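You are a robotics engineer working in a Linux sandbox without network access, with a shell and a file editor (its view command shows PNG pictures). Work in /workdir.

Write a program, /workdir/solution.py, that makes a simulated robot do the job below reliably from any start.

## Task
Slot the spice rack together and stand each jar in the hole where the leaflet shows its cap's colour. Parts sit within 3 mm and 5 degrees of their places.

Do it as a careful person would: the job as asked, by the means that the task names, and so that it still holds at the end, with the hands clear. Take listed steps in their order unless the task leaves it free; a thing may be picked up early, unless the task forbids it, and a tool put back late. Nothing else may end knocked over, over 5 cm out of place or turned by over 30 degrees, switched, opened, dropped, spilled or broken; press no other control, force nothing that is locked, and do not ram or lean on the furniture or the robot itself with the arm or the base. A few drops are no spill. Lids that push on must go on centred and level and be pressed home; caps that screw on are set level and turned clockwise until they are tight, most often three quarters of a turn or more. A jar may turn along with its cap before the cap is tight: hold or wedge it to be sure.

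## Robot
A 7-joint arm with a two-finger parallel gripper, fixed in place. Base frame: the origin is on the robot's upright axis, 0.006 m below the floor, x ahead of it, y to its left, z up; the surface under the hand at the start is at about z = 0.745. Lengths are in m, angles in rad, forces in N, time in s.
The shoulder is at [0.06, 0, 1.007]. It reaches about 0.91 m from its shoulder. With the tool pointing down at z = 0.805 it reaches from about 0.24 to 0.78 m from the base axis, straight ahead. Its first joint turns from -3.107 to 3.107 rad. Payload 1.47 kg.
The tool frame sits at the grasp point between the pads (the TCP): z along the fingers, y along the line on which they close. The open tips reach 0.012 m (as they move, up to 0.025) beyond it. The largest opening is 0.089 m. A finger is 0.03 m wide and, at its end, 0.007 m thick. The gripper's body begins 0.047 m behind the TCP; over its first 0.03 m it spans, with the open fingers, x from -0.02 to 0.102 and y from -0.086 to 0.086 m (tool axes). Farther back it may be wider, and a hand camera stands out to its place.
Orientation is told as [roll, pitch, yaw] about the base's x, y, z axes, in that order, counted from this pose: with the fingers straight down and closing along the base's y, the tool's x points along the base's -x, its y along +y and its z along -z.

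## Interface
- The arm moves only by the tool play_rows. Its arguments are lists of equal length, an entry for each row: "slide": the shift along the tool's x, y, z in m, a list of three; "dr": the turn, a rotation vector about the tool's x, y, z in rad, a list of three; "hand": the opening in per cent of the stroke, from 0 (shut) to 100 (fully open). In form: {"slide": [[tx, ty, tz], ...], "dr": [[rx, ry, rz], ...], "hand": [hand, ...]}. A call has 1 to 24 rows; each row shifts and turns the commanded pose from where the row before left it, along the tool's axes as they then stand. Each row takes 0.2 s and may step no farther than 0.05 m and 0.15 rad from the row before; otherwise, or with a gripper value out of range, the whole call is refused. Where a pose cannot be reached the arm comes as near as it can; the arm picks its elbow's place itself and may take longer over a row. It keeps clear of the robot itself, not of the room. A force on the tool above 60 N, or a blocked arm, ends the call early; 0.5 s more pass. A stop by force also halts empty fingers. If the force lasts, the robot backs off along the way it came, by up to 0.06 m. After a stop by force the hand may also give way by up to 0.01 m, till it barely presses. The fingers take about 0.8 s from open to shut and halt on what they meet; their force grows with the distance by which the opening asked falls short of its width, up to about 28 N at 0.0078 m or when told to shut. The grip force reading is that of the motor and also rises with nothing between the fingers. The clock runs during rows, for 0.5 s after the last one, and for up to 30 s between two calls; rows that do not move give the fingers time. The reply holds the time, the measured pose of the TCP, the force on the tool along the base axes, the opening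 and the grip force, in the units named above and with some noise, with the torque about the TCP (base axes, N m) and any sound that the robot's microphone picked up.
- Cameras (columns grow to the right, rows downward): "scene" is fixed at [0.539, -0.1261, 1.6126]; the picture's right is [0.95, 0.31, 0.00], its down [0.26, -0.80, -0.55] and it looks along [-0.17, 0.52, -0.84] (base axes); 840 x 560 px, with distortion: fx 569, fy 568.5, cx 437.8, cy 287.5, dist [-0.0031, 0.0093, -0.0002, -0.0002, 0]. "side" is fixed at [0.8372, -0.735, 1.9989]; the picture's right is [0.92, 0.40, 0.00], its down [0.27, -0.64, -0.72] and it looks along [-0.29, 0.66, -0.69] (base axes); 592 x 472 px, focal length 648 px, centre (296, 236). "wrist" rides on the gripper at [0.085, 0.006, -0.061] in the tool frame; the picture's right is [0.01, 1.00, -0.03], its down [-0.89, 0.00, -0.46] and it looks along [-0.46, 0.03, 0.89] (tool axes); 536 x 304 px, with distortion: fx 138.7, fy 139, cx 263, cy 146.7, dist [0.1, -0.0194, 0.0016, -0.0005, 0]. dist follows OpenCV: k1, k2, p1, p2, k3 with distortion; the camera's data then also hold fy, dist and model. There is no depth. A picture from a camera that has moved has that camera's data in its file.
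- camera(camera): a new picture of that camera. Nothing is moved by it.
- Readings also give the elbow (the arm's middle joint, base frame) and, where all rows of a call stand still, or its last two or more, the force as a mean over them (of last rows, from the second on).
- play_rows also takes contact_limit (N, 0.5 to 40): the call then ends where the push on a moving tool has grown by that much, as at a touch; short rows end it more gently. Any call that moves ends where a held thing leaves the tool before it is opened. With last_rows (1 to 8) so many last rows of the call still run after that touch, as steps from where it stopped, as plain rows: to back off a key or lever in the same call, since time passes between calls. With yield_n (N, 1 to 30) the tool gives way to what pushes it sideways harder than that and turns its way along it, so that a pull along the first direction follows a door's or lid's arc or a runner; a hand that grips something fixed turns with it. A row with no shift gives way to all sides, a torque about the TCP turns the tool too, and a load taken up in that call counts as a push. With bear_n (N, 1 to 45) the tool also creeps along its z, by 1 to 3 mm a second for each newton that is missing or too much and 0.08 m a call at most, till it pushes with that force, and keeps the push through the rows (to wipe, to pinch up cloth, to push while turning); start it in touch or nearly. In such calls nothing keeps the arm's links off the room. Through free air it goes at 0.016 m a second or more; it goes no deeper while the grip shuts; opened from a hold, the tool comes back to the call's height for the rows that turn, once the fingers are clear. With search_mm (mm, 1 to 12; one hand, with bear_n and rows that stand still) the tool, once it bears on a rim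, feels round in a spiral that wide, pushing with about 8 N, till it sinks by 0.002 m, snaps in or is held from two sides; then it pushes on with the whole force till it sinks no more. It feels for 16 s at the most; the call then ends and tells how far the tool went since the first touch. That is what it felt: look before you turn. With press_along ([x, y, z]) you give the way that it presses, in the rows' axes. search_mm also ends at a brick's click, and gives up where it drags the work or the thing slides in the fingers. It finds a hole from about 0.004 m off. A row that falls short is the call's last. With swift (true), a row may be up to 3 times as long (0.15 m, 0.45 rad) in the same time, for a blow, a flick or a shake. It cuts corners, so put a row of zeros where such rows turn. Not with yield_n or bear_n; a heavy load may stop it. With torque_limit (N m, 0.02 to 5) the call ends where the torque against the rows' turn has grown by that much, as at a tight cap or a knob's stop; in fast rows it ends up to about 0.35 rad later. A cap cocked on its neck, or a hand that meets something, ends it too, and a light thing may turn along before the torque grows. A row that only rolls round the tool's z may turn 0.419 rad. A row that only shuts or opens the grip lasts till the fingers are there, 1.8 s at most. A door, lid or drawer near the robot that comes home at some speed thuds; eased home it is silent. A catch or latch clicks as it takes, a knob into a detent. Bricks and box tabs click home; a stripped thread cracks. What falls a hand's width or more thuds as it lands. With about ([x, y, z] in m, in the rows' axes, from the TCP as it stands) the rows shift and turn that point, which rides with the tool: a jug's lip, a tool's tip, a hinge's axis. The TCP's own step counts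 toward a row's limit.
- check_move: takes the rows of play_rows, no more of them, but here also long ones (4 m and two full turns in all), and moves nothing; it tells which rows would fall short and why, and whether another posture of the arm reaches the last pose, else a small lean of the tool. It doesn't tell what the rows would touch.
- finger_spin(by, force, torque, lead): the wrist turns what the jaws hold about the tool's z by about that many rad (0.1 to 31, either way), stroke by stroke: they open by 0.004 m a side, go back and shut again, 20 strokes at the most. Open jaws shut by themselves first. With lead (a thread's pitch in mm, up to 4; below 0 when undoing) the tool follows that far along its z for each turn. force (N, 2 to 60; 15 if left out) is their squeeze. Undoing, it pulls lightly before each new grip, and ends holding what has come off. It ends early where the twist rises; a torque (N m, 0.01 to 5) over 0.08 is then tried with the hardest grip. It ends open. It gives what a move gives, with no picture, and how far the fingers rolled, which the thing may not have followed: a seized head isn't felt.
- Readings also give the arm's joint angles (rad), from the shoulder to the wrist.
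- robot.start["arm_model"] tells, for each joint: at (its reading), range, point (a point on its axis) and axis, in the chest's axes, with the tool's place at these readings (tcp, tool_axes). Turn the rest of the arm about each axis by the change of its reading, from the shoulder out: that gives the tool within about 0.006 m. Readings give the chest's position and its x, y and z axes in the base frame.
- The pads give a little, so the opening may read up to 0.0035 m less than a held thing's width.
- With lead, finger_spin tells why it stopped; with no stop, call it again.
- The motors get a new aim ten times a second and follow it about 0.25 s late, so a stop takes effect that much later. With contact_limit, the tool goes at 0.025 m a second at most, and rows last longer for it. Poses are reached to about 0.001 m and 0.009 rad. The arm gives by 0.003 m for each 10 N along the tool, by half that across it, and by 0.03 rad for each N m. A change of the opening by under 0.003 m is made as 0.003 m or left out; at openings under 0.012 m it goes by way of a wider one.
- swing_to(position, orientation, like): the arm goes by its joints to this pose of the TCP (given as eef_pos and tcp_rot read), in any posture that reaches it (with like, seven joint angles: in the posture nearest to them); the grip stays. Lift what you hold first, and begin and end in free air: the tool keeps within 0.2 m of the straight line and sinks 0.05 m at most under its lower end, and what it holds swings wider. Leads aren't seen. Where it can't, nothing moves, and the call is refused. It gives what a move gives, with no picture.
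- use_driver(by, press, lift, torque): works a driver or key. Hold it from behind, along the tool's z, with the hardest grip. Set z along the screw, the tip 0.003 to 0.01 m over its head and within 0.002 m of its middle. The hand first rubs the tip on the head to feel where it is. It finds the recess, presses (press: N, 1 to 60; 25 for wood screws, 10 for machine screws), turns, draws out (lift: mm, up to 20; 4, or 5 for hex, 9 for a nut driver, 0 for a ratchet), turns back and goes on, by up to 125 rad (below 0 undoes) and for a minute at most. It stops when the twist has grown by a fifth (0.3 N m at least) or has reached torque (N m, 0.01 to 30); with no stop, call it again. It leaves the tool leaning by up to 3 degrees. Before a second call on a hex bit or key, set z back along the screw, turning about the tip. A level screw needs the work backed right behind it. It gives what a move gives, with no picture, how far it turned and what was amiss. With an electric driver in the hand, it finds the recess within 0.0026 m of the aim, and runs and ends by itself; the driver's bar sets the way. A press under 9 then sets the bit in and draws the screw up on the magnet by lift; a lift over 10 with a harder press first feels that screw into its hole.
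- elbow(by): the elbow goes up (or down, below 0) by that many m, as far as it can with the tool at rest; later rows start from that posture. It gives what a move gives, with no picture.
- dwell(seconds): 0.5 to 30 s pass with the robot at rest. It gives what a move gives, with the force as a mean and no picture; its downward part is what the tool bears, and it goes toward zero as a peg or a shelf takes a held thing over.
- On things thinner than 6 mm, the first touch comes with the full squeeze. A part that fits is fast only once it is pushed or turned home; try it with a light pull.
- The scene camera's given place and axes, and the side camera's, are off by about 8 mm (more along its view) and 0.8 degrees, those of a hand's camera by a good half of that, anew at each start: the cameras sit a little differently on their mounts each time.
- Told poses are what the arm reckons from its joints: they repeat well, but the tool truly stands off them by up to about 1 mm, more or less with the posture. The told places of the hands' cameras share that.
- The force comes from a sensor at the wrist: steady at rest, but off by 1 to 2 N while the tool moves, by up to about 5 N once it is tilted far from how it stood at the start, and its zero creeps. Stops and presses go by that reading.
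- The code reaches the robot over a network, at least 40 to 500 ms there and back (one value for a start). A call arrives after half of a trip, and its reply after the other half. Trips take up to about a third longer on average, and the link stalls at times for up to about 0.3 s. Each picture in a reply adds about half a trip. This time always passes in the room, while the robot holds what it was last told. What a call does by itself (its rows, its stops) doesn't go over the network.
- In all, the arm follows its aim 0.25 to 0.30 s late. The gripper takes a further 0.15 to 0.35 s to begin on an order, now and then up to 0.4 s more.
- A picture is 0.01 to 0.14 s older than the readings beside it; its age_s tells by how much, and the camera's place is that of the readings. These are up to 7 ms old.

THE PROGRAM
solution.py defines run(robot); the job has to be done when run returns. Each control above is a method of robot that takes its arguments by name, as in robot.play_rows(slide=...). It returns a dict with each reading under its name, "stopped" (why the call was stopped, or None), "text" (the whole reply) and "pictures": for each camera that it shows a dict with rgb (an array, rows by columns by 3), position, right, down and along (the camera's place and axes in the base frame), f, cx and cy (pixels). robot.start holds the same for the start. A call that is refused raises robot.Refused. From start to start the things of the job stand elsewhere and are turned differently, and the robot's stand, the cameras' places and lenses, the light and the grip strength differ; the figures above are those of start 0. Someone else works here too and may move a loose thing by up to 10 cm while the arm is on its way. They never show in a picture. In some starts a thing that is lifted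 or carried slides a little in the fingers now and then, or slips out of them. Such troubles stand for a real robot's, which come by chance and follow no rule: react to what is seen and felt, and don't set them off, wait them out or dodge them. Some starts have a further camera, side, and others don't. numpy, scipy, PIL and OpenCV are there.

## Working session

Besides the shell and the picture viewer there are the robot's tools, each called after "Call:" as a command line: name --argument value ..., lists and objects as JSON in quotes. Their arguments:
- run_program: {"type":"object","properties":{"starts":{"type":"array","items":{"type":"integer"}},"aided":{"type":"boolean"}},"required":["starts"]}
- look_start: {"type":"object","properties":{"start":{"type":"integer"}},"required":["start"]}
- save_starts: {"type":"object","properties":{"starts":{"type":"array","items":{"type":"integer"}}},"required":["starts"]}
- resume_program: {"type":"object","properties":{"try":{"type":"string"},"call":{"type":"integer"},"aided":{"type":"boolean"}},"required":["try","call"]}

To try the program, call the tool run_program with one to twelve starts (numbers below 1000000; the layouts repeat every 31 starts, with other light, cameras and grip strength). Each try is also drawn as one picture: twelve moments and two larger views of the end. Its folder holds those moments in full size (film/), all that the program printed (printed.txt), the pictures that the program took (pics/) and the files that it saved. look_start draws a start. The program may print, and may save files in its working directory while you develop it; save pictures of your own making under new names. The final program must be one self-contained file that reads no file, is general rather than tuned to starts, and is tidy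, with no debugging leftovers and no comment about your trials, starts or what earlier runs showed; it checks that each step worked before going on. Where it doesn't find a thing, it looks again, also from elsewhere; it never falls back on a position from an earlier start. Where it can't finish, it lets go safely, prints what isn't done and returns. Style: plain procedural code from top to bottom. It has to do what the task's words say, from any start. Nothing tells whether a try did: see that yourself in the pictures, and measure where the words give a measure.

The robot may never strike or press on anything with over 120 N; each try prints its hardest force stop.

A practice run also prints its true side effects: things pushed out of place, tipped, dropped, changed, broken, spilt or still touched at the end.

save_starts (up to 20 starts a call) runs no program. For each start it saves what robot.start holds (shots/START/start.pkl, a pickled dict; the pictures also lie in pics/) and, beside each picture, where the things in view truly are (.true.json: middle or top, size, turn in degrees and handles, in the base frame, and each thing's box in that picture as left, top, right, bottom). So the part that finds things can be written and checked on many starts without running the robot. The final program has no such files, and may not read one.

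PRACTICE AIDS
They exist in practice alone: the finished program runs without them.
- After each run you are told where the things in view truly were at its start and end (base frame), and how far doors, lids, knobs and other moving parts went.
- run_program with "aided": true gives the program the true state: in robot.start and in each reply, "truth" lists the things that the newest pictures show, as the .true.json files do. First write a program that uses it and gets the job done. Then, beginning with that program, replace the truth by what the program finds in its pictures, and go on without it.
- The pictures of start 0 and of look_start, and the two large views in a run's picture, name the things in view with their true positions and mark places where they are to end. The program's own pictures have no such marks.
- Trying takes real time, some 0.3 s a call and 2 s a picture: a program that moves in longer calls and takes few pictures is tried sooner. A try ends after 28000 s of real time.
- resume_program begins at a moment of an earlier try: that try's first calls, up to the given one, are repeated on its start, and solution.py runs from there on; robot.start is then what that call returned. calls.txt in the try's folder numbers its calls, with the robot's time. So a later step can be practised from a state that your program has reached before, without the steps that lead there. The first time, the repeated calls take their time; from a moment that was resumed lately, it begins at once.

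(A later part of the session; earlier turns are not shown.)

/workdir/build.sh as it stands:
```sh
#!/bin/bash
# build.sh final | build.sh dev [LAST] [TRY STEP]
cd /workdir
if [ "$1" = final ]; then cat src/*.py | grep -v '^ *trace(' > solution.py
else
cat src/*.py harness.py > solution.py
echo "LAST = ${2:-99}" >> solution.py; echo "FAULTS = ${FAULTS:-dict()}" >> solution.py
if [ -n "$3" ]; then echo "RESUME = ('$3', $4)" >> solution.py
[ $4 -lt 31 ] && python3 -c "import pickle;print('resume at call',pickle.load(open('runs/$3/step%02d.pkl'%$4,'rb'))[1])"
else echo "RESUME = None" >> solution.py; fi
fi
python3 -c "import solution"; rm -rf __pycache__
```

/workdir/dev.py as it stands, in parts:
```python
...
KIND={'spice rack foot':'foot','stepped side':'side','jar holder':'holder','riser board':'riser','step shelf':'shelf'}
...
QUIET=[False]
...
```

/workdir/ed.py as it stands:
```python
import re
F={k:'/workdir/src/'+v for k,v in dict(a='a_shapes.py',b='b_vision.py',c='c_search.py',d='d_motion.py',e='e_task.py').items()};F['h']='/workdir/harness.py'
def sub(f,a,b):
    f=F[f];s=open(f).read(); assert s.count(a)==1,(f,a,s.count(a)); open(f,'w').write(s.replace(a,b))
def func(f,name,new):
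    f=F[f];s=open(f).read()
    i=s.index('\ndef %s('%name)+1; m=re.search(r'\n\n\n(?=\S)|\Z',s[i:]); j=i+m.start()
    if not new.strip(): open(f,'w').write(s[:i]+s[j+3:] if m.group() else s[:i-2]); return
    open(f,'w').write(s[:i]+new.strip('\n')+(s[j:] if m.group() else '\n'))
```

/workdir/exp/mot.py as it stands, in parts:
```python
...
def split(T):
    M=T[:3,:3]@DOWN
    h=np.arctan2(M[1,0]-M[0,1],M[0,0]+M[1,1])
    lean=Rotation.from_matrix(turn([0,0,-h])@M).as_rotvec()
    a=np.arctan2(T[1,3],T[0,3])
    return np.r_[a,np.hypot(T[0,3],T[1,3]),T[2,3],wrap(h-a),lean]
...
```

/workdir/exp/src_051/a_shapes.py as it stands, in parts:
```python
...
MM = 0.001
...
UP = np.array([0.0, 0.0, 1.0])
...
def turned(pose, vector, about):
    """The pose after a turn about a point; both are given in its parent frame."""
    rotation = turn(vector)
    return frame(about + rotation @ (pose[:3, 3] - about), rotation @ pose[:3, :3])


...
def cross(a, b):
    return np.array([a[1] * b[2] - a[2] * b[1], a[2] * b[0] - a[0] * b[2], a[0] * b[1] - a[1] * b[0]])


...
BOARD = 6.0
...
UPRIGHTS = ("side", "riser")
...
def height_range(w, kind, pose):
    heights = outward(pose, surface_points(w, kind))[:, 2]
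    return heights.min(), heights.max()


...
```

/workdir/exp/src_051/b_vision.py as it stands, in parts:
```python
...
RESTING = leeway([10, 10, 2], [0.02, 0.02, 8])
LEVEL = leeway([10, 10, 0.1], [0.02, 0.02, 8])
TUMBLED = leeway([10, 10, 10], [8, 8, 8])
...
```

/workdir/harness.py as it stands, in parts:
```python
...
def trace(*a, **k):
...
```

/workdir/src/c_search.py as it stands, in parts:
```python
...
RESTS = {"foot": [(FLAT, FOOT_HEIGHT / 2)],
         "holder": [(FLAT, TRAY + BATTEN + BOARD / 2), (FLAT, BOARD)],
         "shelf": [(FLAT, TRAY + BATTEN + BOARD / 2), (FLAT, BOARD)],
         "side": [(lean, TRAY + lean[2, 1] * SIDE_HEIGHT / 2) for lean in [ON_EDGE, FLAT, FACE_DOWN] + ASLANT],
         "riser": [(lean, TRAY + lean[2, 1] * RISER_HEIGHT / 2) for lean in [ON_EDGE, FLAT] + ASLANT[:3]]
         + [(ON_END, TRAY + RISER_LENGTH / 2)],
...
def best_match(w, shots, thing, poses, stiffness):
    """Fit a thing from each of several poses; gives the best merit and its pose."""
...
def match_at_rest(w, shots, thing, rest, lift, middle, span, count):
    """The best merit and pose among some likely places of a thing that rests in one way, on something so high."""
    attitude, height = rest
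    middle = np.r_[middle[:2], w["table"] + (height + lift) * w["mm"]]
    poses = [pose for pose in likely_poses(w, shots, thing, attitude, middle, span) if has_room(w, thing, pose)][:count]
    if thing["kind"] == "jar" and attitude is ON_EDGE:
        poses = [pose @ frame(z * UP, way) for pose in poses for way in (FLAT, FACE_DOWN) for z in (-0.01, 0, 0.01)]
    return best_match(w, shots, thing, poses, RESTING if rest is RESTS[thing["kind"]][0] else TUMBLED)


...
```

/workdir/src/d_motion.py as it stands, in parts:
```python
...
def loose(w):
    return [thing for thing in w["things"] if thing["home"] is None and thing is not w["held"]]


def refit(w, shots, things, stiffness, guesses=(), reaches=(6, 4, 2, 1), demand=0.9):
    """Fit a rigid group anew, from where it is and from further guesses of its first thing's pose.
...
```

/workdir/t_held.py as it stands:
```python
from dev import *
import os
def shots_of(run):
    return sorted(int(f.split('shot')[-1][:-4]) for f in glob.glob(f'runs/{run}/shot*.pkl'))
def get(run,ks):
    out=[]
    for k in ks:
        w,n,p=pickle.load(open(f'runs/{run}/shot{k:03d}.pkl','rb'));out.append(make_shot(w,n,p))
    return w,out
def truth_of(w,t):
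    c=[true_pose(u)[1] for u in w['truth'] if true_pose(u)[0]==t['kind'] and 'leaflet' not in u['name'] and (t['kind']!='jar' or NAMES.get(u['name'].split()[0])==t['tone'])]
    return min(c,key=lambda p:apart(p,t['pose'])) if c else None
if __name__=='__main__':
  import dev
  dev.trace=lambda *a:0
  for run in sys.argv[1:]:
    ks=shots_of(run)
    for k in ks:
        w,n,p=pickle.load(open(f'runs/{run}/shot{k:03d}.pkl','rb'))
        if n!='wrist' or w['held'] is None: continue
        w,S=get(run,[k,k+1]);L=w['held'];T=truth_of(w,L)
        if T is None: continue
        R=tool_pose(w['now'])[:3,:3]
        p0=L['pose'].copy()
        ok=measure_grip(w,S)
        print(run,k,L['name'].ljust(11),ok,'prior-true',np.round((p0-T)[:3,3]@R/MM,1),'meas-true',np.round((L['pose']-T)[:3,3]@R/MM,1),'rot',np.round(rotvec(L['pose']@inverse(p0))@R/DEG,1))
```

```bash
cd /workdir && cat > t_h.py <<'EOF'
from t_held import *
import re
for d in sorted(glob.glob('runs/%s*/trace.txt'%sys.argv[1])):
    R=d.split('/')[1];ks=shots_of(R);touch=''
    for l in open(d):
        if '] plan' in l: name=l.split()[2];rank=l.split()[5:6];touch=''
        if 'touched' in l: touch=l.split('touched')[1].strip()
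        m=re.match(r'\[(\d+)\] gripped (\S+) (\S+)',l)
        if not m or float(m[3])<0.02 or name not in UPRIGHTS: continue
        k=int(m[1]);js=[j for j in ks if j<k][-2:]
        w,S=get(R,js);QUIET[0]=True
        t=min([t for t in loose(w) if t['name']==name and t['pose'] is not None],key=lambda t:np.linalg.norm(t['pose'][:3,3]-w['spot']))
        a=np.array(height_range(w,name,t['pose']))-w['table']
        U=min([u for u in w['truth'] if KIND.get(u['name'])==name],key=lambda u:np.linalg.norm(u['centre']-t['pose'][:3,3]))
        refit(w,S,[t],LEVEL)
        print(R[9:],k,name,rank,'est z',np.round(a/MM,1),'true',np.round((np.array(U['foot_top_z'])-w['table'])/MM,1),'err',np.round((t['pose'][:3,3]-U['centre'])@t['pose'][:3,:2]/MM,1),touch,'miss %.1f'%((float(m[2])-float(m[3]))/MM))
EOF
python3 t_h.py 051
```

```text
175 61 side ['12'] est z [ 7.  40.3] true [ 7.1 40.1] err [ 0.6 -0.2]  miss 0.3
175 112 side ['15'] est z [21.9 29. ] true [21.1 27.1] err [0.8 1.3]  miss 0.3
175 175 riser ['12'] est z [-1.3  6.9] true [-0.9  5.1] err [-0.5  0.4] [0.9 0.2 3.1] miss -7.3
175 195 riser ['13'] est z [-1.2  7.1] true [-0.9  5.1] err [0.8 0.5] [ 0.7 -0.   3.1] miss -7.3
175 213 riser ['14'] est z [-1.3  6.9] true [-0.9  5.1] err [-0.8 -0.1] [ 0.6 -0.   3.1] miss -7.6
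175 249 riser ['12'] est z [-1.3  6.1] true [-0.9  5.1] err [1.1 0.2] [-0.  -0.   3.4] miss -7.6
175 270 riser ['14'] est z [-1.   6.3] true [-0.9  5.1] err [ 1.  -0.5] [-0.  -0.2  3.7] miss -7.6
175 289 riser ['13'] est z [-1.   6.4] true [-0.9  5.1] err [0.5 0.5]  miss 0.4
175 311 riser ['12'] est z [-1.3  6.8] true [-0.9  5.1] err [0.9 0.1] [-0.  -0.   3.4] miss -7.6
175 330 riser ['14'] est z [-1.3  6.8] true [-0.9  5.1] err [ 1.  -0.1] [-0.  -0.   3.1] miss -7.6
176 62 side ['23'] est z [20.6 26.8] true [20.3 26.3] err [-0.2  0.4]  miss 0.1
176 129 side ['20'] est z [ 7.2 25. ] true [ 7.3 25.3] err [0.4 0.7]  miss 0.1
176 142 side ['12'] est z [22.2 27.9] true [20.3 26.3] err [0.9 0.3]  miss 0.1
176 190 riser ['12'] est z [-0.3  6. ] true [0.3 6.3] err [-0.2 -0.7] [0.  0.  4.4] miss -7.5
176 208 riser ['13'] est z [-0.8  5.5] true [0.3 6.3] err [-0.1 -0.4] [0.  0.1 4.6] miss -7.5
176 241 riser ['12'] est z [-0.7  6.2] true [0.3 6.3] err [0.3 0. ] [0.  0.  4.9] miss -8.2
176 259 riser ['13'] est z [-0.7  6.2] true [0.3 6.3] err [ 0.4 -0.8] [0.  0.  4.7] miss -8.2
176 278 riser ['14'] est z [-0.6  6.3] true [0.3 6.3] err [-0.5  1. ] [0.  0.  4.8] miss -8.2
176 311 riser ['12'] est z [-1.9  6.9] true [0.3 6.3] err [-0.5  0.7] [ 0.1  0.1 -0.8] miss -7.2
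176 330 riser ['13'] est z [-2.1  6.7] true [0.3 6.3] err [ 1.  -0.4] [ 0.1  0.1 -0.8] miss -10.7
176 363 riser ['12'] est z [-1.9  7.2] true [0.3 6.3] err [-0.5  0.3] [ 0.1  0.1 -0.7] miss -8.2
176 381 riser ['13'] est z [-2.1  7. ] true [0.3 6.3] err [ 0.8 -0.1] [ 0.1  0.1 -0.6] miss -8.5
176 400 riser ['12'] est z [-2.1  7. ] true [0.3 6.3] err [-0.2  0.6] [ 0.1  0.4 -0.7] miss -7.5
177 59 side ['23'] est z [19.  30.2] true [18.5 29.5] err [-0.7  1.6] [ 0.   0.4 -2. ] miss 0.1
177 90 side ['23'] est z [17.6 24.2] true [17.5 23.5] err [0.6 0.2] [ 0.  -0.1 -2. ] miss 0.1
177 157 side ['21'] est z [ 7.4 14.4] true [ 7.5 13.5] err [-0.9 -1.3] [-0.1  0.  -1.8] miss 0.1
178 219 side ['21'] est z [-1.9 19.4] true [-0.5 17.5] err [1.  0.6]  miss 0.3
179 132 riser ['12'] est z [-1.8  6.8] true [0.2 6.2] err [-0.4 -0.4] [0. 0. 6.] miss -7.4
179 151 riser ['13'] est z [-1.8  6.7] true [0.2 6.2] err [0.5 0.5] [0.  0.  6.6] miss -7.7
179 170 riser ['12'] est z [-1.7  6.8] true [0.2 6.2] err [ 0.1 -0.4] [-0.5 -0.   6.2] miss -7.7
179 205 riser ['12'] est z [-2.3  7.2] true [0.2 6.2] err [-0.6  0.3] [ 0.  -0.   6.3] miss -7.4
179 223 riser ['13'] est z [-2.2  7.3] true [0.2 6.2] err [ 0.7 -0.2] [ 0. -0.  6.] miss -7.4
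179 242 riser ['12'] est z [-2.2  7.3] true [0.2 6.2] err [-0.2  1.2] [ 0.1 -0.   6.2] miss -7.4
179 280 riser ['12'] est z [-1.1  6.1] true [0.2 6.2] err [-0.1 -0. ] [0.  0.  5.8] miss -7.7
179 299 riser ['13'] est z [-1.2  6. ] true [0.2 6.2] err [0.  0.2] [0.  0.  5.6] miss -7.7
179 318 riser ['14'] est z [-1.   6.2] true [0.2 6.2] err [ 0.5 -0.4] [ 0.   0.2 -2. ] miss 0.2
179 332 riser ['16'] est z [21.8 28.8] true [22.2 28.2] err [1.1 0.5]  miss 0.2
181 61 side ['17'] est z [ 7.7 34.4] true [ 7.1 37.1] err [ 0.2 -0.4]  miss 0.1
182 113 side ['25'] est z [ 6.3 36.5] true [ 6.9 36.9] err [-0.2  1.4] [ 0.3 -0.9 -1.7] miss 0.7
182 127 side ['16'] est z [20.6 26.5] true [19.9 25.9] err [-0.2  0.9]  miss 0.2
182 170 riser ['12'] est z [-1.7  5.5] true [-0.1  4.9] err [ 0.8 -0.3] [ 0.5 -0.3 -1.5] miss 0.0
182 194 riser ['13'] est z [-1.5  6.5] true [-0.1  4.9] err [ 1.6 -0.1] [-0.  -0.1  3. ] miss -7.2
182 214 riser ['14'] est z [-1.7  6.3] true [-0.1  4.9] err [-1.1 -0.4] [-0.  -0.1 -1.3] miss 0.0
182 229 riser ['16'] est z [20.5 26.4] true [10.9 32.9] err [ 0.4 -0.4]  miss 0.0
```

```bash
cd /workdir && cat > /tmp/e.py <<'EOF'
import sys; sys.path.insert(0,'/workdir')
from ed import *
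sub('c','''    return best_match(w, shots, thing, poses, RESTING if rest is RESTS[thing["kind"]][0] else TUMBLED)
''','''    found, pose = best_match(w, shots, thing, poses, RESTING if rest is RESTS[thing["kind"]][0] else TUMBLED)
    if found and np.ptp(height_range(w, thing["kind"], pose)) < (BOARD + 4) * w["mm"]:  # a board so level lies flat
        pose = turned(pose, cross(pose[:3, 2], UP) * np.sign(pose[2, 2]), pose[:3, 3])
    return found, pose
''')
EOF
grep -c "so level lies flat" src/c_search.py || python3 /tmp/e.py; FAULTS="dict(riser=0.5)" ./build.sh dev && awk 'length>120' src/*.py | grep -v trace
```

```text
0
```

Call:
run_program --starts '[199,200,201,202,203,204,205,206,207,208]' --aided true

```text
start 199: the program ran to its end; ended at 6234 s after 1983 calls; force stops 0; side effects: none; picture: runs/052_start199/film.png
truly, at the start (base frame, m): spice rack foot middle [0.455, 0.429, 0.758], turned -47.0 degrees; stepped side middle [0.218, 0.463, 0.811], turned 137.0 degrees; jar holder middle [0.286, 0.273, 0.768], turned -43.0 degrees; stepped side middle [0.321, 0.572, 0.811], turned 137.0 degrees; jar holder middle [0.227, 0.56, 0.768], turned -131.0 degrees; riser board middle [0.338, 0.322, 0.788], turned 131.0 degrees; step shelf middle [0.168, 0.617, 0.768], turned 52.0 degrees; pepper jar middle [0.819, 0.387, 0.792], turned -126.0 degrees; chilli jar middle [0.392, 0.116, 0.792], turned 133.0 degrees; cumin jar middle [0.526, 0.232, 0.8], turned -8.0 degrees; turmeric jar middle [0.435, 0.162, 0.8], turned -157.0 degrees; ginger jar middle [0.502, 0.083, 0.8], turned 155.0 degrees; paprika jar middle [0.593, 0.197, 0.8], turned -82.0 degrees; garlic jar middle [0.53, 0.163, 0.8], turned -77.0 degrees; salt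 jar middle [0.642, 0.248, 0.8], turned 143.0 degrees; basil jar middle [0.594, 0.463, 0.792], turned -32.0 degrees
truly, at the end (base frame, m): spice rack foot middle [0.462, 0.423, 0.758], turned -49.0 degrees; stepped side middle [0.546, 0.329, 0.809], turned -49.0 degrees; jar holder middle [0.286, 0.273, 0.768], turned -43.0 degrees; stepped side middle [0.379, 0.518, 0.809], turned -49.0 degrees; jar holder middle [0.227, 0.56, 0.768], turned -131.0 degrees; riser board middle [0.443, 0.469, 0.866], turned 41.0 degrees; step shelf middle [0.168, 0.617, 0.768], turned 52.0 degrees; pepper jar middle [0.819, 0.387, 0.792], turned -126.0 degrees; chilli jar middle [0.392, 0.116, 0.792], turned 133.0 degrees; cumin jar middle [0.526, 0.232, 0.8], turned -8.0 degrees; turmeric jar middle [0.435, 0.162, 0.8], turned -157.0 degrees; ginger jar middle [0.502, 0.083, 0.8], turned 155.0 degrees; paprika jar middle [0.593, 0.197, 0.8], turned -82.0 degrees; garlic jar middle [0.53, 0.163, 0.8], turned -77.0 degrees; salt jar middle [0.642, 0.248, 0.8], turned 143.0 degrees; basil jar middle [0.594, 0.463, 0.792], turned -32.0 degrees
Setback: the side does not sit well.
Setback: the side does not go in.
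Setback: the brown jar is not where it was.
Setback: the side does not sit well.
Setback: the side does not go in.
Setback: the brown jar is not where it was.
Setback: the side does not go in.
Setback: injected drop.
Setback: the riser does not go in.
Setback: the brown jar is not where it was.
Setback: the brown jar is not where it was.
Setback: the brown jar is not where it was.
Setback: the riser does not go in.
Setback: the riser does not go in.
Setback: the riser does not go in.
Setback: the riser does not go in.
Setback: the riser does not go in.
Setback: the pink jar is not where it was.
Setback: the riser does not sit well.
Setback: the riser is not where it was.
Setback: the riser is not where it was.
Setback: the riser does not go in.
Setback: the riser does not sit well.
Setback: the riser is not where it was.
Setback: the riser is not where it was.
Setback: the riser is not where it was.
Setback: the riser is not where it was.
Setback: the riser is not where it was.
Not done: riser, shelf, holder, holder, black jar, orange jar, brown jar, yellow jar, teal jar, red jar, pink jar, blue jar, green jar, purple jar.

start 200: the program ran to its end; ended at 771 s after 425 calls; force stops 0; side effects: none; picture: runs/052_start200/film.png
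truly, at the start (base frame, m): spice rack foot middle [0.32, 0.459, 0.748], turned -46.0 degrees; stepped side middle [0.095, 0.49, 0.799], turned 141.0 degrees; jar holder middle [0.03, 0.635, 0.758], turned 44.0 degrees; stepped side middle [0.188, 0.603, 0.799], turned 141.0 degrees; jar holder middle [0.098, 0.587, 0.758], turned -130.0 degrees; riser board middle [0.235, 0.356, 0.777], turned 145.0 degrees; step shelf middle [0.196, 0.306, 0.758], turned 135.0 degrees; basil jar middle [0.397, 0.186, 0.789], turned 79.0 degrees; chilli jar middle [0.501, 0.249, 0.789], turned -150.0 degrees; cumin jar middle [0.436, 0.114, 0.781], turned 32.0 degrees; sumac jar middle [0.4, 0.25, 0.789], turned 142.0 degrees; ginger jar middle [0.423, 0.302, 0.789], turned 43.0 degrees; paprika jar middle [0.365, 0.59, 0.781], turned -167.0 degrees; garlic jar middle [0.47, 0.347, 0.789], turned -115.0 degrees; salt jar middle [0.443, 0.201, 0.789], turned 8.0 degrees; turmeric jar middle [0.309, 0.162, 0.789], turned 133.0 degrees
truly, at the end (base frame, m): spice rack foot middle [0.32, 0.459, 0.748], turned -47.0 degrees; stepped side middle [0.402, 0.374, 0.797], turned -47.0 degrees; jar holder middle [0.295, 0.436, 0.787], turned -47.0 degrees; stepped side middle [0.239, 0.545, 0.797], turned -47.0 degrees; jar holder middle [0.346, 0.483, 0.837], turned -46.0 degrees; riser board middle [0.331, 0.47, 0.775], turned 133.0 degrees; step shelf middle [0.346, 0.484, 0.808], turned 133.0 degrees; basil jar middle [0.285, 0.547, 0.852], turned 88.0 degrees; chilli jar middle [0.317, 0.515, 0.852], turned -40.0 degrees; cumin jar middle [0.346, 0.484, 0.852], turned 146.0 degrees; sumac jar middle [0.377, 0.452, 0.852], turned -167.0 degrees; ginger jar middle [0.407,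 0.421, 0.852], turned 140.0 degrees; paprika jar middle [0.235, 0.499, 0.798], turned -4.0 degrees; garlic jar middle [0.266, 0.468, 0.798], turned -24.0 degrees; salt jar middle [0.296, 0.436, 0.798], turned 88.0 degrees; turmeric jar middle [0.326, 0.406, 0.798], turned -145.0 degrees
The rack is built and each jar stands in its hole.

start 201: the program ran to its end; ended at 947 s after 435 calls; force stops 0; side effects: none; picture: runs/052_start201/film.png
truly, at the start (base frame, m): spice rack foot middle [0.497, 0.167, 0.749], turned -86.0 degrees; stepped side middle [0.317, 0.335, 0.806], turned 94.0 degrees; jar holder middle [0.282, 0.146, 0.76], turned 105.0 degrees; stepped side middle [0.478, 0.345, 0.806], turned 94.0 degrees; jar holder middle [0.396, 0.406, 0.76], turned -176.0 degrees; riser board middle [0.371, 0.134, 0.782], turned 99.0 degrees; step shelf middle [0.389, 0.49, 0.76], turned 6.0 degrees; sumac jar middle [0.639, 0.124, 0.786], turned 57.0 degrees; chilli jar middle [0.594, -0.093, 0.793], turned -75.0 degrees; cumin jar middle [0.755, -0.083, 0.786], turned 55.0 degrees; garlic jar middle [0.462, -0.049, 0.793], turned -2.0 degrees; ginger jar middle [0.408, -0.103, 0.793], turned -107.0 degrees; paprika jar middle [0.382, -0.029, 0.793], turned -109.0 degrees; salt jar middle [0.461, -0.103, 0.793], turned 14.0 degrees; pepper jar middle [0.521, -0.159, 0.786], turned 92.0 degrees; basil jar middle [0.319, -0.192, 0.786], turned -59.0 degrees
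truly, at the end (base frame, m): spice rack foot middle [0.501, 0.169, 0.749], turned -86.0 degrees; stepped side middle [0.509, 0.038, 0.804], turned -86.0 degrees; jar holder middle [0.539, 0.172, 0.849], turned 94.0 degrees; stepped side middle [0.492, 0.3, 0.804], turned -86.0 degrees; jar holder middle [0.462, 0.167, 0.793], turned -86.0 degrees; riser board middle [0.518, 0.17, 0.779], turned 94.0 degrees; step shelf middle [0.539, 0.172, 0.816], turned 94.0 degrees; sumac jar middle [0.533, 0.268, 0.865], turned 68.0 degrees; chilli jar middle [0.536, 0.221, 0.865], turned 14.0 degrees; cumin jar middle [0.54, 0.172, 0.865], turned -147.0 degrees; garlic jar middle [0.542, 0.123, 0.865], turned 145.0 degrees; ginger jar middle [0.546, 0.076, 0.865], turned -12.0 degrees; paprika jar middle [0.455, 0.265, 0.805], turned 30.0 degrees; salt jar middle [0.459, 0.215, 0.805], turned 87.0 degrees; pepper jar middle [0.463, 0.167, 0.805], turned 171.0 degrees; basil jar middle [0.465, 0.119, 0.805], turned -84.0 degrees
Setback: injected drop.
The rack is built and each jar stands in its hole.

start 202: the program ran to its end; ended at 819 s after 402 calls; force stops 0; side effects: none; picture: runs/052_start202/film.png
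truly, at the start (base frame, m): spice rack foot middle [0.439, 0.383, 0.756], turned -59.0 degrees; stepped side middle [0.193, 0.432, 0.806], turned 126.0 degrees; jar holder middle [0.168, 0.589, 0.765], turned -141.0 degrees; stepped side middle [0.288, 0.52, 0.806], turned 126.0 degrees; jar holder middle [0.215, 0.519, 0.765], turned 41.0 degrees; riser board middle [0.322, 0.322, 0.784], turned 132.0 degrees; step shelf middle [0.272, 0.283, 0.765], turned -52.0 degrees; garlic jar middle [0.594, 0.229, 0.796], turned -116.0 degrees; chilli jar middle [0.471, 0.008, 0.788], turned -97.0 degrees; cumin jar middle [0.532, 0.118, 0.796], turned 166.0 degrees; pepper jar middle [0.674, 0.221, 0.796], turned -78.0 degrees; ginger jar middle [0.554, 0.162, 0.796], turned 5.0 degrees; paprika jar middle [0.572, 0.388, 0.788], turned -61.0 degrees; basil jar middle [0.415, 0.049, 0.788], turned 128.0 degrees; turmeric jar middle [0.649, 0.277, 0.796], turned -133.0 degrees; sumac jar middle [0.438, 0.155, 0.796], turned -140.0 degrees
truly, at the end (base frame, m): spice rack foot middle [0.44, 0.383, 0.756], turned -59.0 degrees; stepped side middle [0.5, 0.284, 0.804], turned -59.0 degrees; jar holder middle [0.411, 0.365, 0.794], turned -59.0 degrees; stepped side middle [0.379, 0.483, 0.804], turned -59.0 degrees; jar holder middle [0.469, 0.401, 0.843], turned 121.0 degrees; riser board middle [0.452, 0.391, 0.782], turned 121.0 degrees; step shelf middle [0.469, 0.402, 0.815], turned -59.0 degrees; garlic jar middle [0.425, 0.475, 0.858], turned -41.0 degrees; chilli jar middle [0.448, 0.437, 0.858], turned 24.0 degrees; cumin jar middle [0.471, 0.401, 0.858], turned -114.0 degrees; pepper jar middle [0.492, 0.364, 0.858], turned 69.0 degrees; ginger jar middle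 [0.515, 0.327, 0.858], turned 152.0 degrees; paprika jar middle [0.367, 0.44, 0.805], turned -80.0 degrees; basil jar middle [0.388, 0.402, 0.805], turned -147.0 degrees; turmeric jar middle [0.411, 0.365, 0.805], turned -65.0 degrees; sumac jar middle [0.432, 0.329, 0.805], turned 167.0 degrees
The rack is built and each jar stands in its hole.

start 203: the program ran to its end; ended at 845 s after 430 calls; force stops 0; side effects: none; picture: runs/052_start203/film.png
truly, at the start (base frame, m): spice rack foot middle [0.528, 0.127, 0.747], turned -89.0 degrees; stepped side middle [0.385, 0.297, 0.802], turned 89.0 degrees; jar holder middle [0.325, 0.127, 0.757], turned -84.0 degrees; stepped side middle [0.533, 0.307, 0.802], turned 89.0 degrees; jar holder middle [0.452, 0.376, 0.757], turned -174.0 degrees; riser board middle [0.377, 0.134, 0.778], turned 98.0 degrees; step shelf middle [0.456, 0.465, 0.757], turned -176.0 degrees; basil jar middle [0.449, -0.158, 0.79], turned 81.0 degrees; chilli jar middle [0.286, -0.164, 0.782], turned -74.0 degrees; cumin jar middle [0.755, -0.125, 0.782], turned 31.0 degrees; salt jar middle [0.327, -0.13, 0.79], turned 143.0 degrees; ginger jar middle [0.375, -0.172, 0.79], turned -167.0 degrees; paprika jar middle [0.535, -0.199, 0.782], turned -111.0 degrees; turmeric jar middle [0.438, -0.079, 0.79], turned -116.0 degrees; sumac jar middle [0.529, -0.08, 0.79], turned 172.0 degrees; garlic jar middle [0.376, -0.111, 0.79], turned -86.0 degrees
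truly, at the end (base frame, m): spice rack foot middle [0.53, 0.13, 0.747], turned -88.0 degrees; stepped side middle [0.534, 0.0, 0.8], turned -88.0 degrees; jar holder middle [0.569, 0.131, 0.844], turned -88.0 degrees; stepped side middle [0.527, 0.258, 0.8], turned -88.0 degrees; jar holder middle [0.493, 0.129, 0.789], turned -88.0 degrees; riser board middle [0.546, 0.13, 0.776], turned 92.0 degrees; step shelf middle [0.568, 0.131, 0.812], turned 92.0 degrees; basil jar middle [0.566, 0.226, 0.86], turned 119.0 degrees; chilli jar middle [0.567, 0.178, 0.86], turned -13.0 degrees; cumin jar middle [0.569, 0.129, 0.86], turned 113.0 degrees; salt jar middle [0.571, 0.082, 0.86], turned -134.0 degrees; ginger jar middle [0.572, 0.034, 0.86], turned -24.0 degrees; paprika jar middle [0.49, 0.224, 0.801], turned 42.0 degrees; turmeric jar middle [0.492, 0.176, 0.801], turned -42.0 degrees; sumac jar middle [0.492, 0.128, 0.801], turned -116.0 degrees; garlic jar middle [0.494, 0.081, 0.801], turned -4.0 degrees
The rack is built and each jar stands in its hole.

start 204: the program ran to its end; ended at 1249 s after 537 calls; force stops 0; side effects: none; picture: runs/052_start204/film.png
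truly, at the start (base frame, m): spice rack foot middle [0.436, 0.372, 0.747], turned -52.0 degrees; stepped side middle [0.227, 0.47, 0.796], turned 117.0 degrees; jar holder middle [0.221, 0.612, 0.756], turned -153.0 degrees; stepped side middle [0.352, 0.524, 0.796], turned 118.0 degrees; jar holder middle [0.292, 0.256, 0.756], turned -54.0 degrees; riser board middle [0.344, 0.3, 0.775], turned 127.0 degrees; step shelf middle [0.264, 0.544, 0.756], turned 24.0 degrees; basil jar middle [0.534, 0.131, 0.786], turned -72.0 degrees; chilli jar middle [0.437, 0.041, 0.786], turned -75.0 degrees; cumin jar middle [0.679, 0.305, 0.778], turned -142.0 degrees; garlic jar middle [0.61, 0.262, 0.786], turned 27.0 degrees; ginger jar middle [0.5, 0.095, 0.786], turned -142.0 degrees; paprika jar middle [0.779, 0.327, 0.778], turned 166.0 degrees; turmeric jar middle [0.434, 0.11, 0.786], turned -171.0 degrees; salt jar middle [0.607, 0.176, 0.786], turned 98.0 degrees; sumac jar middle [0.51, 0.187, 0.786], turned 102.0 degrees
truly, at the end (base frame, m): spice rack foot middle [0.446, 0.381, 0.747], turned -52.0 degrees; stepped side middle [0.517, 0.291, 0.794], turned -52.0 degrees; jar holder middle [0.42, 0.36, 0.784], turned -52.0 degrees; stepped side middle [0.374, 0.472, 0.794], turned -52.0 degrees; jar holder middle [0.473, 0.402, 0.834], turned -52.0 degrees; riser board middle [0.458, 0.39, 0.773], turned 128.0 degrees; step shelf middle [0.473, 0.402, 0.805], turned 128.0 degrees; basil jar middle [0.42, 0.469, 0.848], turned -39.0 degrees; chilli jar middle [0.447, 0.435, 0.848], turned 23.0 degrees; cumin jar middle [0.474, 0.402, 0.848], turned -37.0 degrees; garlic jar middle [0.499, 0.369, 0.848], turned -51.0 degrees; ginger jar middle [0.526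, 0.335, 0.848], turned 151.0 degrees; paprika jar middle [0.367, 0.427, 0.795], turned -165.0 degrees; turmeric jar middle [0.394, 0.394, 0.795], turned -84.0 degrees; salt jar middle [0.421, 0.36, 0.795], turned -178.0 degrees; sumac jar middle [0.447, 0.327, 0.795], turned 179.0 degrees
Setback: injected drop.
The rack is built and each jar stands in its hole.

start 205: the program ran to its end; ended at 845 s after 407 calls; force stops 0; side effects: none; picture: runs/052_start205/film.png
truly, at the start (base frame, m): spice rack foot middle [0.557, 0.243, 0.742], turned -91.0 degrees; stepped side middle [0.413, 0.438, 0.796], turned 89.0 degrees; jar holder middle [0.493, 0.586, 0.752], turned -8.0 degrees; stepped side middle [0.568, 0.435, 0.796], turned 89.0 degrees; jar holder middle [0.468, 0.029, 0.752], turned -4.0 degrees; riser board middle [0.476, -0.045, 0.773], turned 4.0 degrees; step shelf middle [0.491, 0.505, 0.752], turned 172.0 degrees; garlic jar middle [0.428, 0.226, 0.784], turned -133.0 degrees; chilli jar middle [0.317, -0.057, 0.777], turned -163.0 degrees; cumin jar middle [0.362, 0.22, 0.784], turned -147.0 degrees; pepper jar middle [0.529, -0.09, 0.777], turned 72.0 degrees; ginger jar middle [0.341, 0.351, 0.784], turned 113.0 degrees; paprika jar middle [0.693, 0.128, 0.777], turned 40.0 degrees; basil jar middle [0.345, 0.131, 0.784], turned 111.0 degrees; turmeric jar middle [0.418, 0.16, 0.784], turned -24.0 degrees; sumac jar middle [0.788, -0.078, 0.777], turned 24.0 degrees
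truly, at the end (base frame, m): spice rack foot middle [0.558, 0.244, 0.742], turned -91.0 degrees; stepped side middle [0.556, 0.117, 0.794], turned -91.0 degrees; jar holder middle [0.522, 0.245, 0.784], turned -91.0 degrees; stepped side middle [0.561, 0.37, 0.794], turned -91.0 degrees; jar holder middle [0.596, 0.243, 0.837], turned 89.0 degrees; riser board middle [0.575, 0.244, 0.771], turned 89.0 degrees; step shelf middle [0.596, 0.243, 0.806], turned -91.0 degrees; garlic jar middle [0.598, 0.337, 0.853], turned -142.0 degrees; chilli jar middle [0.598, 0.288, 0.853], turned -75.0 degrees; cumin jar middle [0.597, 0.243, 0.853], turned -101.0 degrees; pepper jar middle [0.596, 0.197, 0.853], turned 164.0 degrees; ginger jar middle [0.595, 0.148, 0.853], turned 176.0 degrees; paprika jar middle [0.523, 0.339, 0.795], turned -156.0 degrees; basil jar middle [0.522, 0.291, 0.795], turned 152.0 degrees; turmeric jar middle [0.521, 0.246, 0.795], turned 17.0 degrees; sumac jar middle [0.52, 0.197, 0.795], turned 85.0 degrees
The rack is built and each jar stands in its hole.

start 206: the program ran to its end; ended at 925 s after 453 calls; force stops 0; side effects: none; picture: runs/052_start206/film.png
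truly, at the start (base frame, m): spice rack foot middle [0.433, 0.479, 0.751], turned -50.0 degrees; stepped side middle [0.208, 0.537, 0.804], turned 129.0 degrees; jar holder middle [0.268, 0.355, 0.761], turned 133.0 degrees; stepped side middle [0.326, 0.631, 0.804], turned 129.0 degrees; jar holder middle [0.231, 0.636, 0.761], turned 38.0 degrees; riser board middle [0.316, 0.407, 0.781], turned 142.0 degrees; step shelf middle [0.174, 0.7, 0.761], turned 31.0 degrees; basil jar middle [0.437, 0.213, 0.793], turned -94.0 degrees; chilli jar middle [0.557, 0.241, 0.793], turned -99.0 degrees; cumin jar middle [0.503, 0.187, 0.793], turned -63.0 degrees; sumac jar middle [0.709, 0.33, 0.785], turned 122.0 degrees; ginger jar middle [0.628, 0.325, 0.793], turned -55.0 degrees; paprika jar middle [0.762, 0.396, 0.785], turned -43.0 degrees; garlic jar middle [0.522, 0.29, 0.793], turned 5.0 degrees; salt jar middle [0.45, 0.152, 0.793], turned 100.0 degrees; turmeric jar middle [0.609, 0.257, 0.793], turned 87.0 degrees
truly, at the end (base frame, m): spice rack foot middle [0.434, 0.481, 0.751], turned -49.0 degrees; stepped side middle [0.515, 0.389, 0.802], turned -49.0 degrees; jar holder middle [0.462, 0.505, 0.844], turned 131.0 degrees; stepped side middle [0.354, 0.574, 0.802], turned -49.0 degrees; jar holder middle [0.407, 0.458, 0.792], turned 131.0 degrees; riser board middle [0.446, 0.492, 0.779], turned 131.0 degrees; step shelf middle [0.461, 0.505, 0.814], turned -49.0 degrees; basil jar middle [0.403, 0.574, 0.859], turned -13.0 degrees; chilli jar middle [0.432, 0.54, 0.859], turned 32.0 degrees; cumin jar middle [0.461, 0.505, 0.859], turned 48.0 degrees; sumac jar middle [0.492, 0.471, 0.859], turned -131.0 degrees; ginger jar middle [0.52, 0.436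, 0.859], turned -132.0 degrees; paprika jar middle [0.347, 0.527, 0.803], turned -48.0 degrees; garlic jar middle [0.377, 0.493, 0.803], turned 142.0 degrees; salt jar middle [0.406, 0.459, 0.803], turned -110.0 degrees; turmeric jar middle [0.436, 0.424, 0.803], turned -133.0 degrees
Setback: injected drop.
The rack is built and each jar stands in its hole.

start 207: the program ran to its end; ended at 908 s after 454 calls; force stops 0; side effects: none; picture: runs/052_start207/film.png
truly, at the start (base frame, m): spice rack foot middle [0.502, 0.388, 0.74], turned -55.0 degrees; stepped side middle [0.245, 0.443, 0.789], turned 118.0 degrees; jar holder middle [0.25, 0.593, 0.75], turned 30.0 degrees; stepped side middle [0.351, 0.516, 0.789], turned 116.0 degrees; jar holder middle [0.339, 0.236, 0.75], turned -56.0 degrees; riser board middle [0.38, 0.281, 0.768], turned 133.0 degrees; step shelf middle [0.28, 0.526, 0.75], turned 26.0 degrees; turmeric jar middle [0.618, 0.243, 0.779], turned 123.0 degrees; chilli jar middle [0.83, 0.375, 0.771], turned -106.0 degrees; cumin jar middle [0.59, 0.12, 0.779], turned -113.0 degrees; salt jar middle [0.556, 0.18, 0.779], turned 159.0 degrees; ginger jar middle [0.636, 0.162, 0.779], turned 20.0 degrees; paprika jar middle [0.69, 0.363, 0.771], turned -19.0 degrees; basil jar middle [0.49, 0.039, 0.779], turned -9.0 degrees; sumac jar middle [0.527, 0.097, 0.779], turned 161.0 degrees; garlic jar middle [0.568, 0.075, 0.779], turned -176.0 degrees
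truly, at the end (base frame, m): spice rack foot middle [0.508, 0.39, 0.74], turned -56.0 degrees; stepped side middle [0.571, 0.297, 0.787], turned -56.0 degrees; jar holder middle [0.48, 0.373, 0.777], turned 124.0 degrees; stepped side middle [0.445, 0.485, 0.787], turned -56.0 degrees; jar holder middle [0.536, 0.409, 0.825], turned -56.0 degrees; riser board middle [0.52, 0.398, 0.766], turned 124.0 degrees; step shelf middle [0.536, 0.41, 0.798], turned 124.0 degrees; turmeric jar middle [0.489, 0.479, 0.84], turned -149.0 degrees; chilli jar middle [0.513, 0.444, 0.84], turned -5.0 degrees; cumin jar middle [0.537, 0.41, 0.84], turned -39.0 degrees; salt jar middle [0.56, 0.374, 0.84], turned -93.0 degrees; ginger jar middle [0.582, 0.34, 0.84], turned -52.0 degrees; paprika jar middle [0.434, 0.442, 0.788], turned -12.0 degrees; basil jar middle [0.457, 0.408, 0.788], turned 86.0 degrees; sumac jar middle [0.48, 0.373, 0.788], turned -98.0 degrees; garlic jar middle [0.503, 0.339, 0.788], turned 153.0 degrees
Setback: the green jar has slipped out of the fingers.
Setback: the purple jar has slipped out of the fingers.
The rack is built and each jar stands in its hole.

start 208: the program ran to its end; ended at 804 s after 421 calls; force stops 0; side effects: none; picture: runs/052_start208/film.png
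truly, at the start (base frame, m): spice rack foot middle [0.339, 0.47, 0.754], turned -42.0 degrees; stepped side middle [0.082, 0.492, 0.806], turned 131.0 degrees; jar holder middle [0.046, 0.648, 0.764], turned 36.0 degrees; stepped side middle [0.194, 0.589, 0.806], turned 131.0 degrees; jar holder middle [0.496, 0.254, 0.764], turned 35.0 degrees; riser board middle [0.441, 0.299, 0.784], turned -132.0 degrees; step shelf middle [0.098, 0.587, 0.764], turned 41.0 degrees; basil jar middle [0.279, 0.369, 0.795], turned -161.0 degrees; chilli jar middle [0.389, 0.104, 0.788], turned -145.0 degrees; cumin jar middle [0.442, 0.536, 0.788], turned -144.0 degrees; sumac jar middle [0.532, 0.501, 0.788], turned -102.0 degrees; ginger jar middle [0.3, 0.253, 0.795], turned 175.0 degrees; paprika jar middle [0.166, 0.358, 0.795], turned 47.0 degrees; garlic jar middle [0.209, 0.306, 0.795], turned 115.0 degrees; salt jar middle [0.253, 0.272, 0.795], turned 146.0 degrees; turmeric jar middle [0.344, 0.306, 0.795], turned 34.0 degrees
truly, at the end (base frame, m): spice rack foot middle [0.339, 0.47, 0.754], turned -42.0 degrees; stepped side middle [0.429, 0.391, 0.804], turned -42.0 degrees; jar holder middle [0.316, 0.444, 0.794], turned 138.0 degrees; stepped side middle [0.249, 0.551, 0.804], turned -42.0 degrees; jar holder middle [0.363, 0.497, 0.845], turned 138.0 degrees; riser board middle [0.349, 0.482, 0.782], turned -42.0 degrees; step shelf middle [0.363, 0.498, 0.816], turned -42.0 degrees; basil jar middle [0.298, 0.557, 0.86], turned -94.0 degrees; chilli jar middle [0.33, 0.526, 0.86], turned -19.0 degrees; cumin jar middle [0.364, 0.498, 0.86], turned -57.0 degrees; sumac jar middle [0.397, 0.468, 0.86], turned -17.0 degrees; ginger jar middle [0.431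, 0.439, 0.86], turned 138.0 degrees; paprika jar middle [0.25, 0.504, 0.805], turned 153.0 degrees; garlic jar middle [0.284, 0.474, 0.805], turned 113.0 degrees; salt jar middle [0.316, 0.444, 0.805], turned -149.0 degrees; turmeric jar middle [0.35, 0.415, 0.805], turned 99.0 degrees
The rack is built and each jar stands in its hole.
```

```bash
cd /workdir && python3 summ.py 052 4; grep -v "match" runs/052_start199/trace.txt | head -75 | cut -c1-200
```

```text
052_start199 scale 1.01 worst 416.4 black jar of 15 tilt 90 pecks [92, 4, 37, 18] ['[1983] END real 20973 cpu 15511']
   s0 [33] survey ['black', 'orange', 'brown', 'yellow', 'teal', 'red', 'pink', 'blue', 'green', 'purple'] ['holder', 'red jar', 'orange
   s0 [33] survey ['black', 'orange', 'brown', 'yellow', 'teal', 'red', 'pink', 'blue', 'green', 'purple'] ['black jar'] 0.0010055153531
   s1 [133] SETBACK the side does not sit well
   s1 [263] SETBACK the side does not go in
052_start200 scale 0.97 worst 3.2 yellow jar of 15 tilt 0 pecks [0, 0, 1, 1, 1, 0, 0, 0, 0, 0, 0, 0, 0, 0, 0, 0] ['[425] END real 1336 cpu 168']
052_start201 scale 1.08 worst 2.1 red jar of 15 tilt 0 pecks [0, 0, 0, 1, 1, 0, 0, 0, 0, 0, 0, 0, 0, 0, 0, 0] ['[435] END real 1521 cpu 194']
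   s0 [33] survey ['purple', 'orange', 'brown', 'pink', 'teal', 'red', 'blue', 'black', 'green', 'yellow'] ['blue jar'] 0.00107578055761
   s3 [95] INJECT drop riser 0.044 [ 4.725 -1.308]
052_start202 scale 0.96 worst 1.7 brown jar of 15 tilt 0 pecks [0, 0, 0, 1, 0, 0, 0, 0, 0, 0, 0, 0, 0, 0, 0, 0] ['[402] END real 1433 cpu 188']
   s0 [31] survey ['pink', 'orange', 'brown', 'black', 'teal', 'red', 'green', 'yellow', 'purple', 'blue'] ['brown jar'] 0.0009529075943
052_start203 scale 1.06 worst 2.6 brown jar of 15 tilt 0 pecks [0, 1, 1, 3, 1, 0, 0, 0, 0, 0, 0, 0, 0, 0, 0, 0] ['[430] END real 1611 cpu 270']
   s0 [37] survey ['green', 'orange', 'brown', 'blue', 'teal', 'red', 'yellow', 'purple', 'pink', 'black'] ['orange jar', 'teal jar'] 0.
052_start204 scale 0.95 worst 2.0 blue jar of 15 tilt 180 pecks [0, 0, 1, 0, 4, 0, 0, 0, 0, 0, 0, 0, 0, 0, 0, 0] ['[537] END real 2011 cpu 379']
   s0 [29] survey ['green', 'orange', 'brown', 'pink', 'teal', 'red', 'yellow', 'blue', 'purple', 'black'] ['orange jar', 'green jar', '
   s3 [91] INJECT drop riser 0.085 [-4.564  0.418]
   s3 [110] FORCE [0.9, 0.4, 9.7]
   s3 [111] FORCE [-1.6, -1.5, 10.8]
052_start205 scale 1.04 worst 2.8 orange jar of 15 tilt 0 pecks [0, 0, 0, 0, 1, 0, 0, 0, 0, 0, 0, 0, 0, 0, 0, 0] ['[407] END real 1356 cpu 172']
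052_start206 scale 1.01 worst 1.9 blue jar of 15 tilt 0 pecks [1, 2, 2, 0, 2, 0, 0, 0, 0, 0, 0, 0, 0, 0, 0, 0] ['[453] END real 1514 cpu 198']
   s0 [30] survey ['green', 'orange', 'brown', 'purple', 'teal', 'red', 'pink', 'blue', 'yellow', 'black'] ['red jar', 'orange jar'] 0.0
   s3 [98] INJECT drop riser 0.076 [1.286 0.309]
052_start207 scale 0.93 worst 2.3 pink jar of 15 tilt 0 pecks [0, 0, 0, 0, 1, 0, 0, 0, 0, 0, 0, 0, 2, 0, 0, 0] ['[454] END real 1859 cpu 404']
   s0 [29] survey ['yellow', 'orange', 'brown', 'blue', 'teal', 'red', 'green', 'purple', 'pink', 'black'] ['red jar', 'orange jar', 'bl
   s0 [29] survey ['yellow', 'orange', 'brown', 'blue', 'teal', 'red', 'green', 'purple', 'pink', 'black'] ['black jar'] 0.0009272713338
   s13 [333] STOPPED stopped in row 5: the held thing left the tool; the commanded pose is now the measured one
   s13 [333] SETBACK the green jar has slipped out of the fingers
052_start208 scale 0.99 worst 3.2 teal jar of 15 tilt 0 pecks [0, 0, 0, 0, 0, 4, 0, 0, 0, 0, 0, 0, 2, 0, 0, 0] ['[421] END real 1358 cpu 168']
   s0 [29] survey ['green', 'orange', 'brown', 'purple', 'teal', 'red', 'pink', 'blue', 'yellow', 'black'] ['brown jar', 'black jar'] 0.
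[3] spot foot [np.float64(0.7226814423328995)]
[10] elbow [1.45, 0.546, -0.702, 1.529, 0.267, 1.236, -1.234]
[13] elbow [1.471, 0.208, -0.707, 2.058, 0.216, 0.63, -0.12]
[18] elbow [1.154, 0.731, -0.808, 1.297, 0.593, 1.396, 0.777]
[21] elbow [1.503, 0.578, -0.681, 1.581, -0.106, 1.127, 1.689]
[25] spot foot [np.float64(0.7305903913558504)]
[25] spot foot [np.float64(0.8108221658044221)]
[25] spot foot [np.float64(0.829382873787376)]
[25] spot foot [np.float64(0.9453849095744014)]
[25] spot foot [np.float64(0.8181507592915865)]
[25] spot foot [np.float64(0.8623995574879055)]
[25] spot foot [np.float64(0.7650047586192059)]
[25] spot foot [np.float64(0.9135697218724395)]
[25] spot foot [np.float64(0.7891210216231419)]
[25] cal agree [0.08, np.float64(0.8521823000064424)]
[33] survey ['black', 'orange', 'brown', 'yellow', 'teal', 'red', 'pink', 'blue', 'green', 'purple'] ['holder', 'red jar', 'orange jar', 'green jar', 'blue jar', 'purple jar', 'pink jar', 'brown jar',
[33] survey ['black', 'orange', 'brown', 'yellow', 'teal', 'red', 'pink', 'blue', 'green', 'purple'] ['black jar'] 0.0010055153531055817
[45] survey ['black', 'orange', 'brown', 'yellow', 'teal', 'red', 'pink', 'blue', 'green', 'purple'] [] 0.0010055527230676765
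[45] STEP 1 side real 1602 cpu 804 sim 137 [1.044, -0.625, -0.075, 2.587, -0.084, 0.927, 0.143]
[45] plan side direct rank 0 gap 10.3 there 12.0 slack 0.02 take [ 1.16  0.6   0.85  2.8  -0.   -0.  ] leave [ 1.02  0.63  0.84 -0.27  0.   -0.  ]
[49] refit side 1.46 [190] [ 4.  -0.  -0.3] [ 0.  -0.4 -0. ]
[53] gripped 0.0059 0.006 [0.5, -0.5, 0.2] [-0.03, -0.03, 0.01]
[57] refit side 0.33 [110] [-2.5  3.5 -0. ] [-0.   0.   2.1]
[57] refit side 0.33 [110] [-2.5  3.5 -0. ] [-0.   0.   2.1]
[60] refit side 0.82 [106] [-0.   2.6 -0. ] [-0. -0.  0.]
[60] refit foot 0.92 [927] [ 0.3 -0.1  0. ] [ 0. -0.  0.]
[60] refit foot 0.92 [927] [ 0. -0.  0.] [ 0. -0.  0.]
[62] peck True [[-0.4, -3.0, 7.1], [-0.5, -2.7, 16.2]] [0.2, 0.4, -0.5] [-0.06, 0.02, 0.01]
[64] peck False [[-0.6, 1.3, 8.2], [-0.7, 1.3, 12.0]] [0.5, 0.2, 1.5] [-0.06, 0.09, 0.0]
[66] peck False [[-0.1, 2.7, 5.7], [-0.2, 2.9, 11.3]] [0.2, 0.4, -0.3] [-0.03, 0.03, 0.02]
[68] peck False [[-0.4, 2.5, 8.5], [0.3, 2.6, 11.4]] [-0.3, -0.7, 0.2] [0.09, -0.03, 0.01]
[70] peck False [[-0.0, 2.5, 6.5], [-0.9, 2.6, 11.2]] [0.1, 0.1, -0.2] [-0.02, -0.01, 0.01]
[72] peck False [[-0.1, 4.5, 7.2], [0.7, 4.5, 10.9]] [0.0, 0.1, -0.3] [0.0, -0.01, 0.0]
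[74] refit side 0.36 [110] [-2.   3.7 -0. ] [-0.   0.   1.7]
[74] refit side 0.36 [110] [-2.   3.7 -0. ] [-0.   0.   1.7]
[77] refit side 0.09 [106] [-0.   2.2 -0. ] [-0.  0. -0.]
[77] refit foot 0.92 [941] [ 0.6 -0.2  0. ] [ 0.  -0.   0.1]
[77] refit foot 0.93 [941] [ 0.  -0.1  0. ] [ 0. -0.  0.]
[79] peck False [[0.1, -2.7, 11.5], [-0.4, -2.4, 19.9]] [-0.2, 0.6, 0.0] [-0.03, 0.02, 0.02]
[81] peck True [[-0.1, -2.3, 7.2], [-0.6, -2.0, 15.6]] [0.2, 0.1, -0.2] [-0.01, 0.02, 0.01]
[83] peck False [[-0.7, 1.5, 8.0], [-1.0, 1.5, 10.8]] [0.0, 0.0, 0.4] [-0.04, 0.02, 0.01]
[85] peck False [[-0.7, 1.9, 7.0], [-0.9, 2.0, 11.2]] [-0.1, -0.1, -0.1] [0.02, -0.02, 0.01]
[87] peck False [[-0.7, 1.8, 6.1], [0.1, 1.9, 10.3]] [0.2, 0.5, -0.1] [-0.05, 0.06, 0.0]
[89] peck False [[-0.3, 2.4, 5.8], [-1.2, 2.5, 9.8]] [0.3, 0.2, -0.2] [-0.02, 0.02, 0.01]
[91] peck False [[-0.3, 4.1, 7.0], [1.2, 4.2, 11.4]] [-0.1, 0.3, -0.1] [-0.01, -0.02, 0.01]
[93] refit side 0.24 [108] [-3.   2.4 -0. ] [-0.   0.   2.6]
[93] refit side 0.24 [108] [-3.   2.4 -0. ] [-0.   0.   2.6]
[96] refit side 0.86 [108] [-0.  -7.5  0. ] [ 0.  0. -0.]
[96] refit foot 0.88 [940] [ 0.5 -0.   0. ] [ 0.  -0.   0.1]
[96] refit foot 0.88 [940] [ 0.5 -0.   0. ] [ 0.  -0.   0.1]
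[96] refit foot 0.99 [1025] [29.3 -2.4 -0.1] [-0.   0.  -0.3]
[96] refit foot 1.03 [938] [ 0.7 -1.9 -0. ] [-0.  -0.  -0.1]
[98] peck True [[-0.4, -3.3, 6.8], [0.2, -2.9, 16.0]] [0.0, 0.4, -0.4] [-0.03, 0.01, 0.01]
[100] peck False [[-0.1, 1.2, 7.0], [0.0, 1.2, 9.9]] [-0.6, 0.1, -0.5] [0.07, 0.0, 0.0]
[102] peck False [[0.3, 2.3, 7.3], [-0.1, 2.4, 9.7]] [-0.1, 0.2, 0.5] [-0.08, 0.07, 0.03]
[104] peck False [[0.1, 1.8, 6.8], [0.6, 1.8, 9.5]] [0.0, -0.1, 0.6] [-0.06, 0.06, 0.01]
[106] peck False [[0.5, 3.5, 7.0], [-0.7, 3.5, 9.2]] [0.1, 0.3, 0.0] [-0.05, 0.02, 0.03]
[108] peck False [[-0.0, 2.8, 7.0], [1.0, 2.8, 9.2]] [0.1, 0.5, 0.6] [-0.06, 0.02, 0.01]
[110] refit side 0.3 [111] [2.4 1.3 0. ] [-0.   0.   3.4]
[110] refit side 0.3 [111] [2.4 1.3 0. ] [-0.   0.   3.4]
[113] refit side 0.96 [106] [ 0.  -3.1  0. ] [0. 0. 0.]
[113] refit foot 1.01 [932] [ 0.7  0.1 -0. ] [ 0. -0.  0.]
[113] refit foot 1.01 [932] [ 0. -0. -0.] [ 0. -0. -0.]
[115] peck True [[-0.2, -3.8, 6.6], [-0.6, -3.4, 16.0]] [-0.2, 0.7, -0.3] [-0.03, 0.03, 0.02]
[117] peck False [[0.1, 0.8, 6.5], [-0.1, 1.0, 13.6]] [0.2, 0.2, 0.0] [0.0, 0.04, 0.02]
[119] peck True [[0.4, 0.9, 6.6], [-1.0, 0.9, 8.4]] [-0.2, 0.3, -0.2] [0.04, 0.04, 0.02]
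[120] down [0.9 0.6 4.5] [0.0, 0.2, -0.2] [-0.01, 0.0, 0.02]
[121] down [1.7 1.3 2. ] [0.3, -0.1, -0.4] [0.02, 0.03, 0.02]
[128] refit foot 1.18 [1372] [ 0.5  0.5 -0.1] [ 0.  -0.  -0.1]
[128] refit side 0.91 [299] [-1.8  3.5 -0.5] [ 0.5  0.3 -0.3]
[128] sits side [-1.   0.9  5.6] [-0.6  0.6 -0.2]
[133] refit foot 1.27 [2047] [ 0.1  0.6 -0.2] [ 0. -0. -0.]
[133] refit side 1.63 [535] [-3.7  1.5  0.4] [-0.7 -0.3 -4.7]
[133] sits side [-0.7 -3.3  7.3] [-5.3 -0.1 -0.4]
[133] SETBACK the side does not sit well
```

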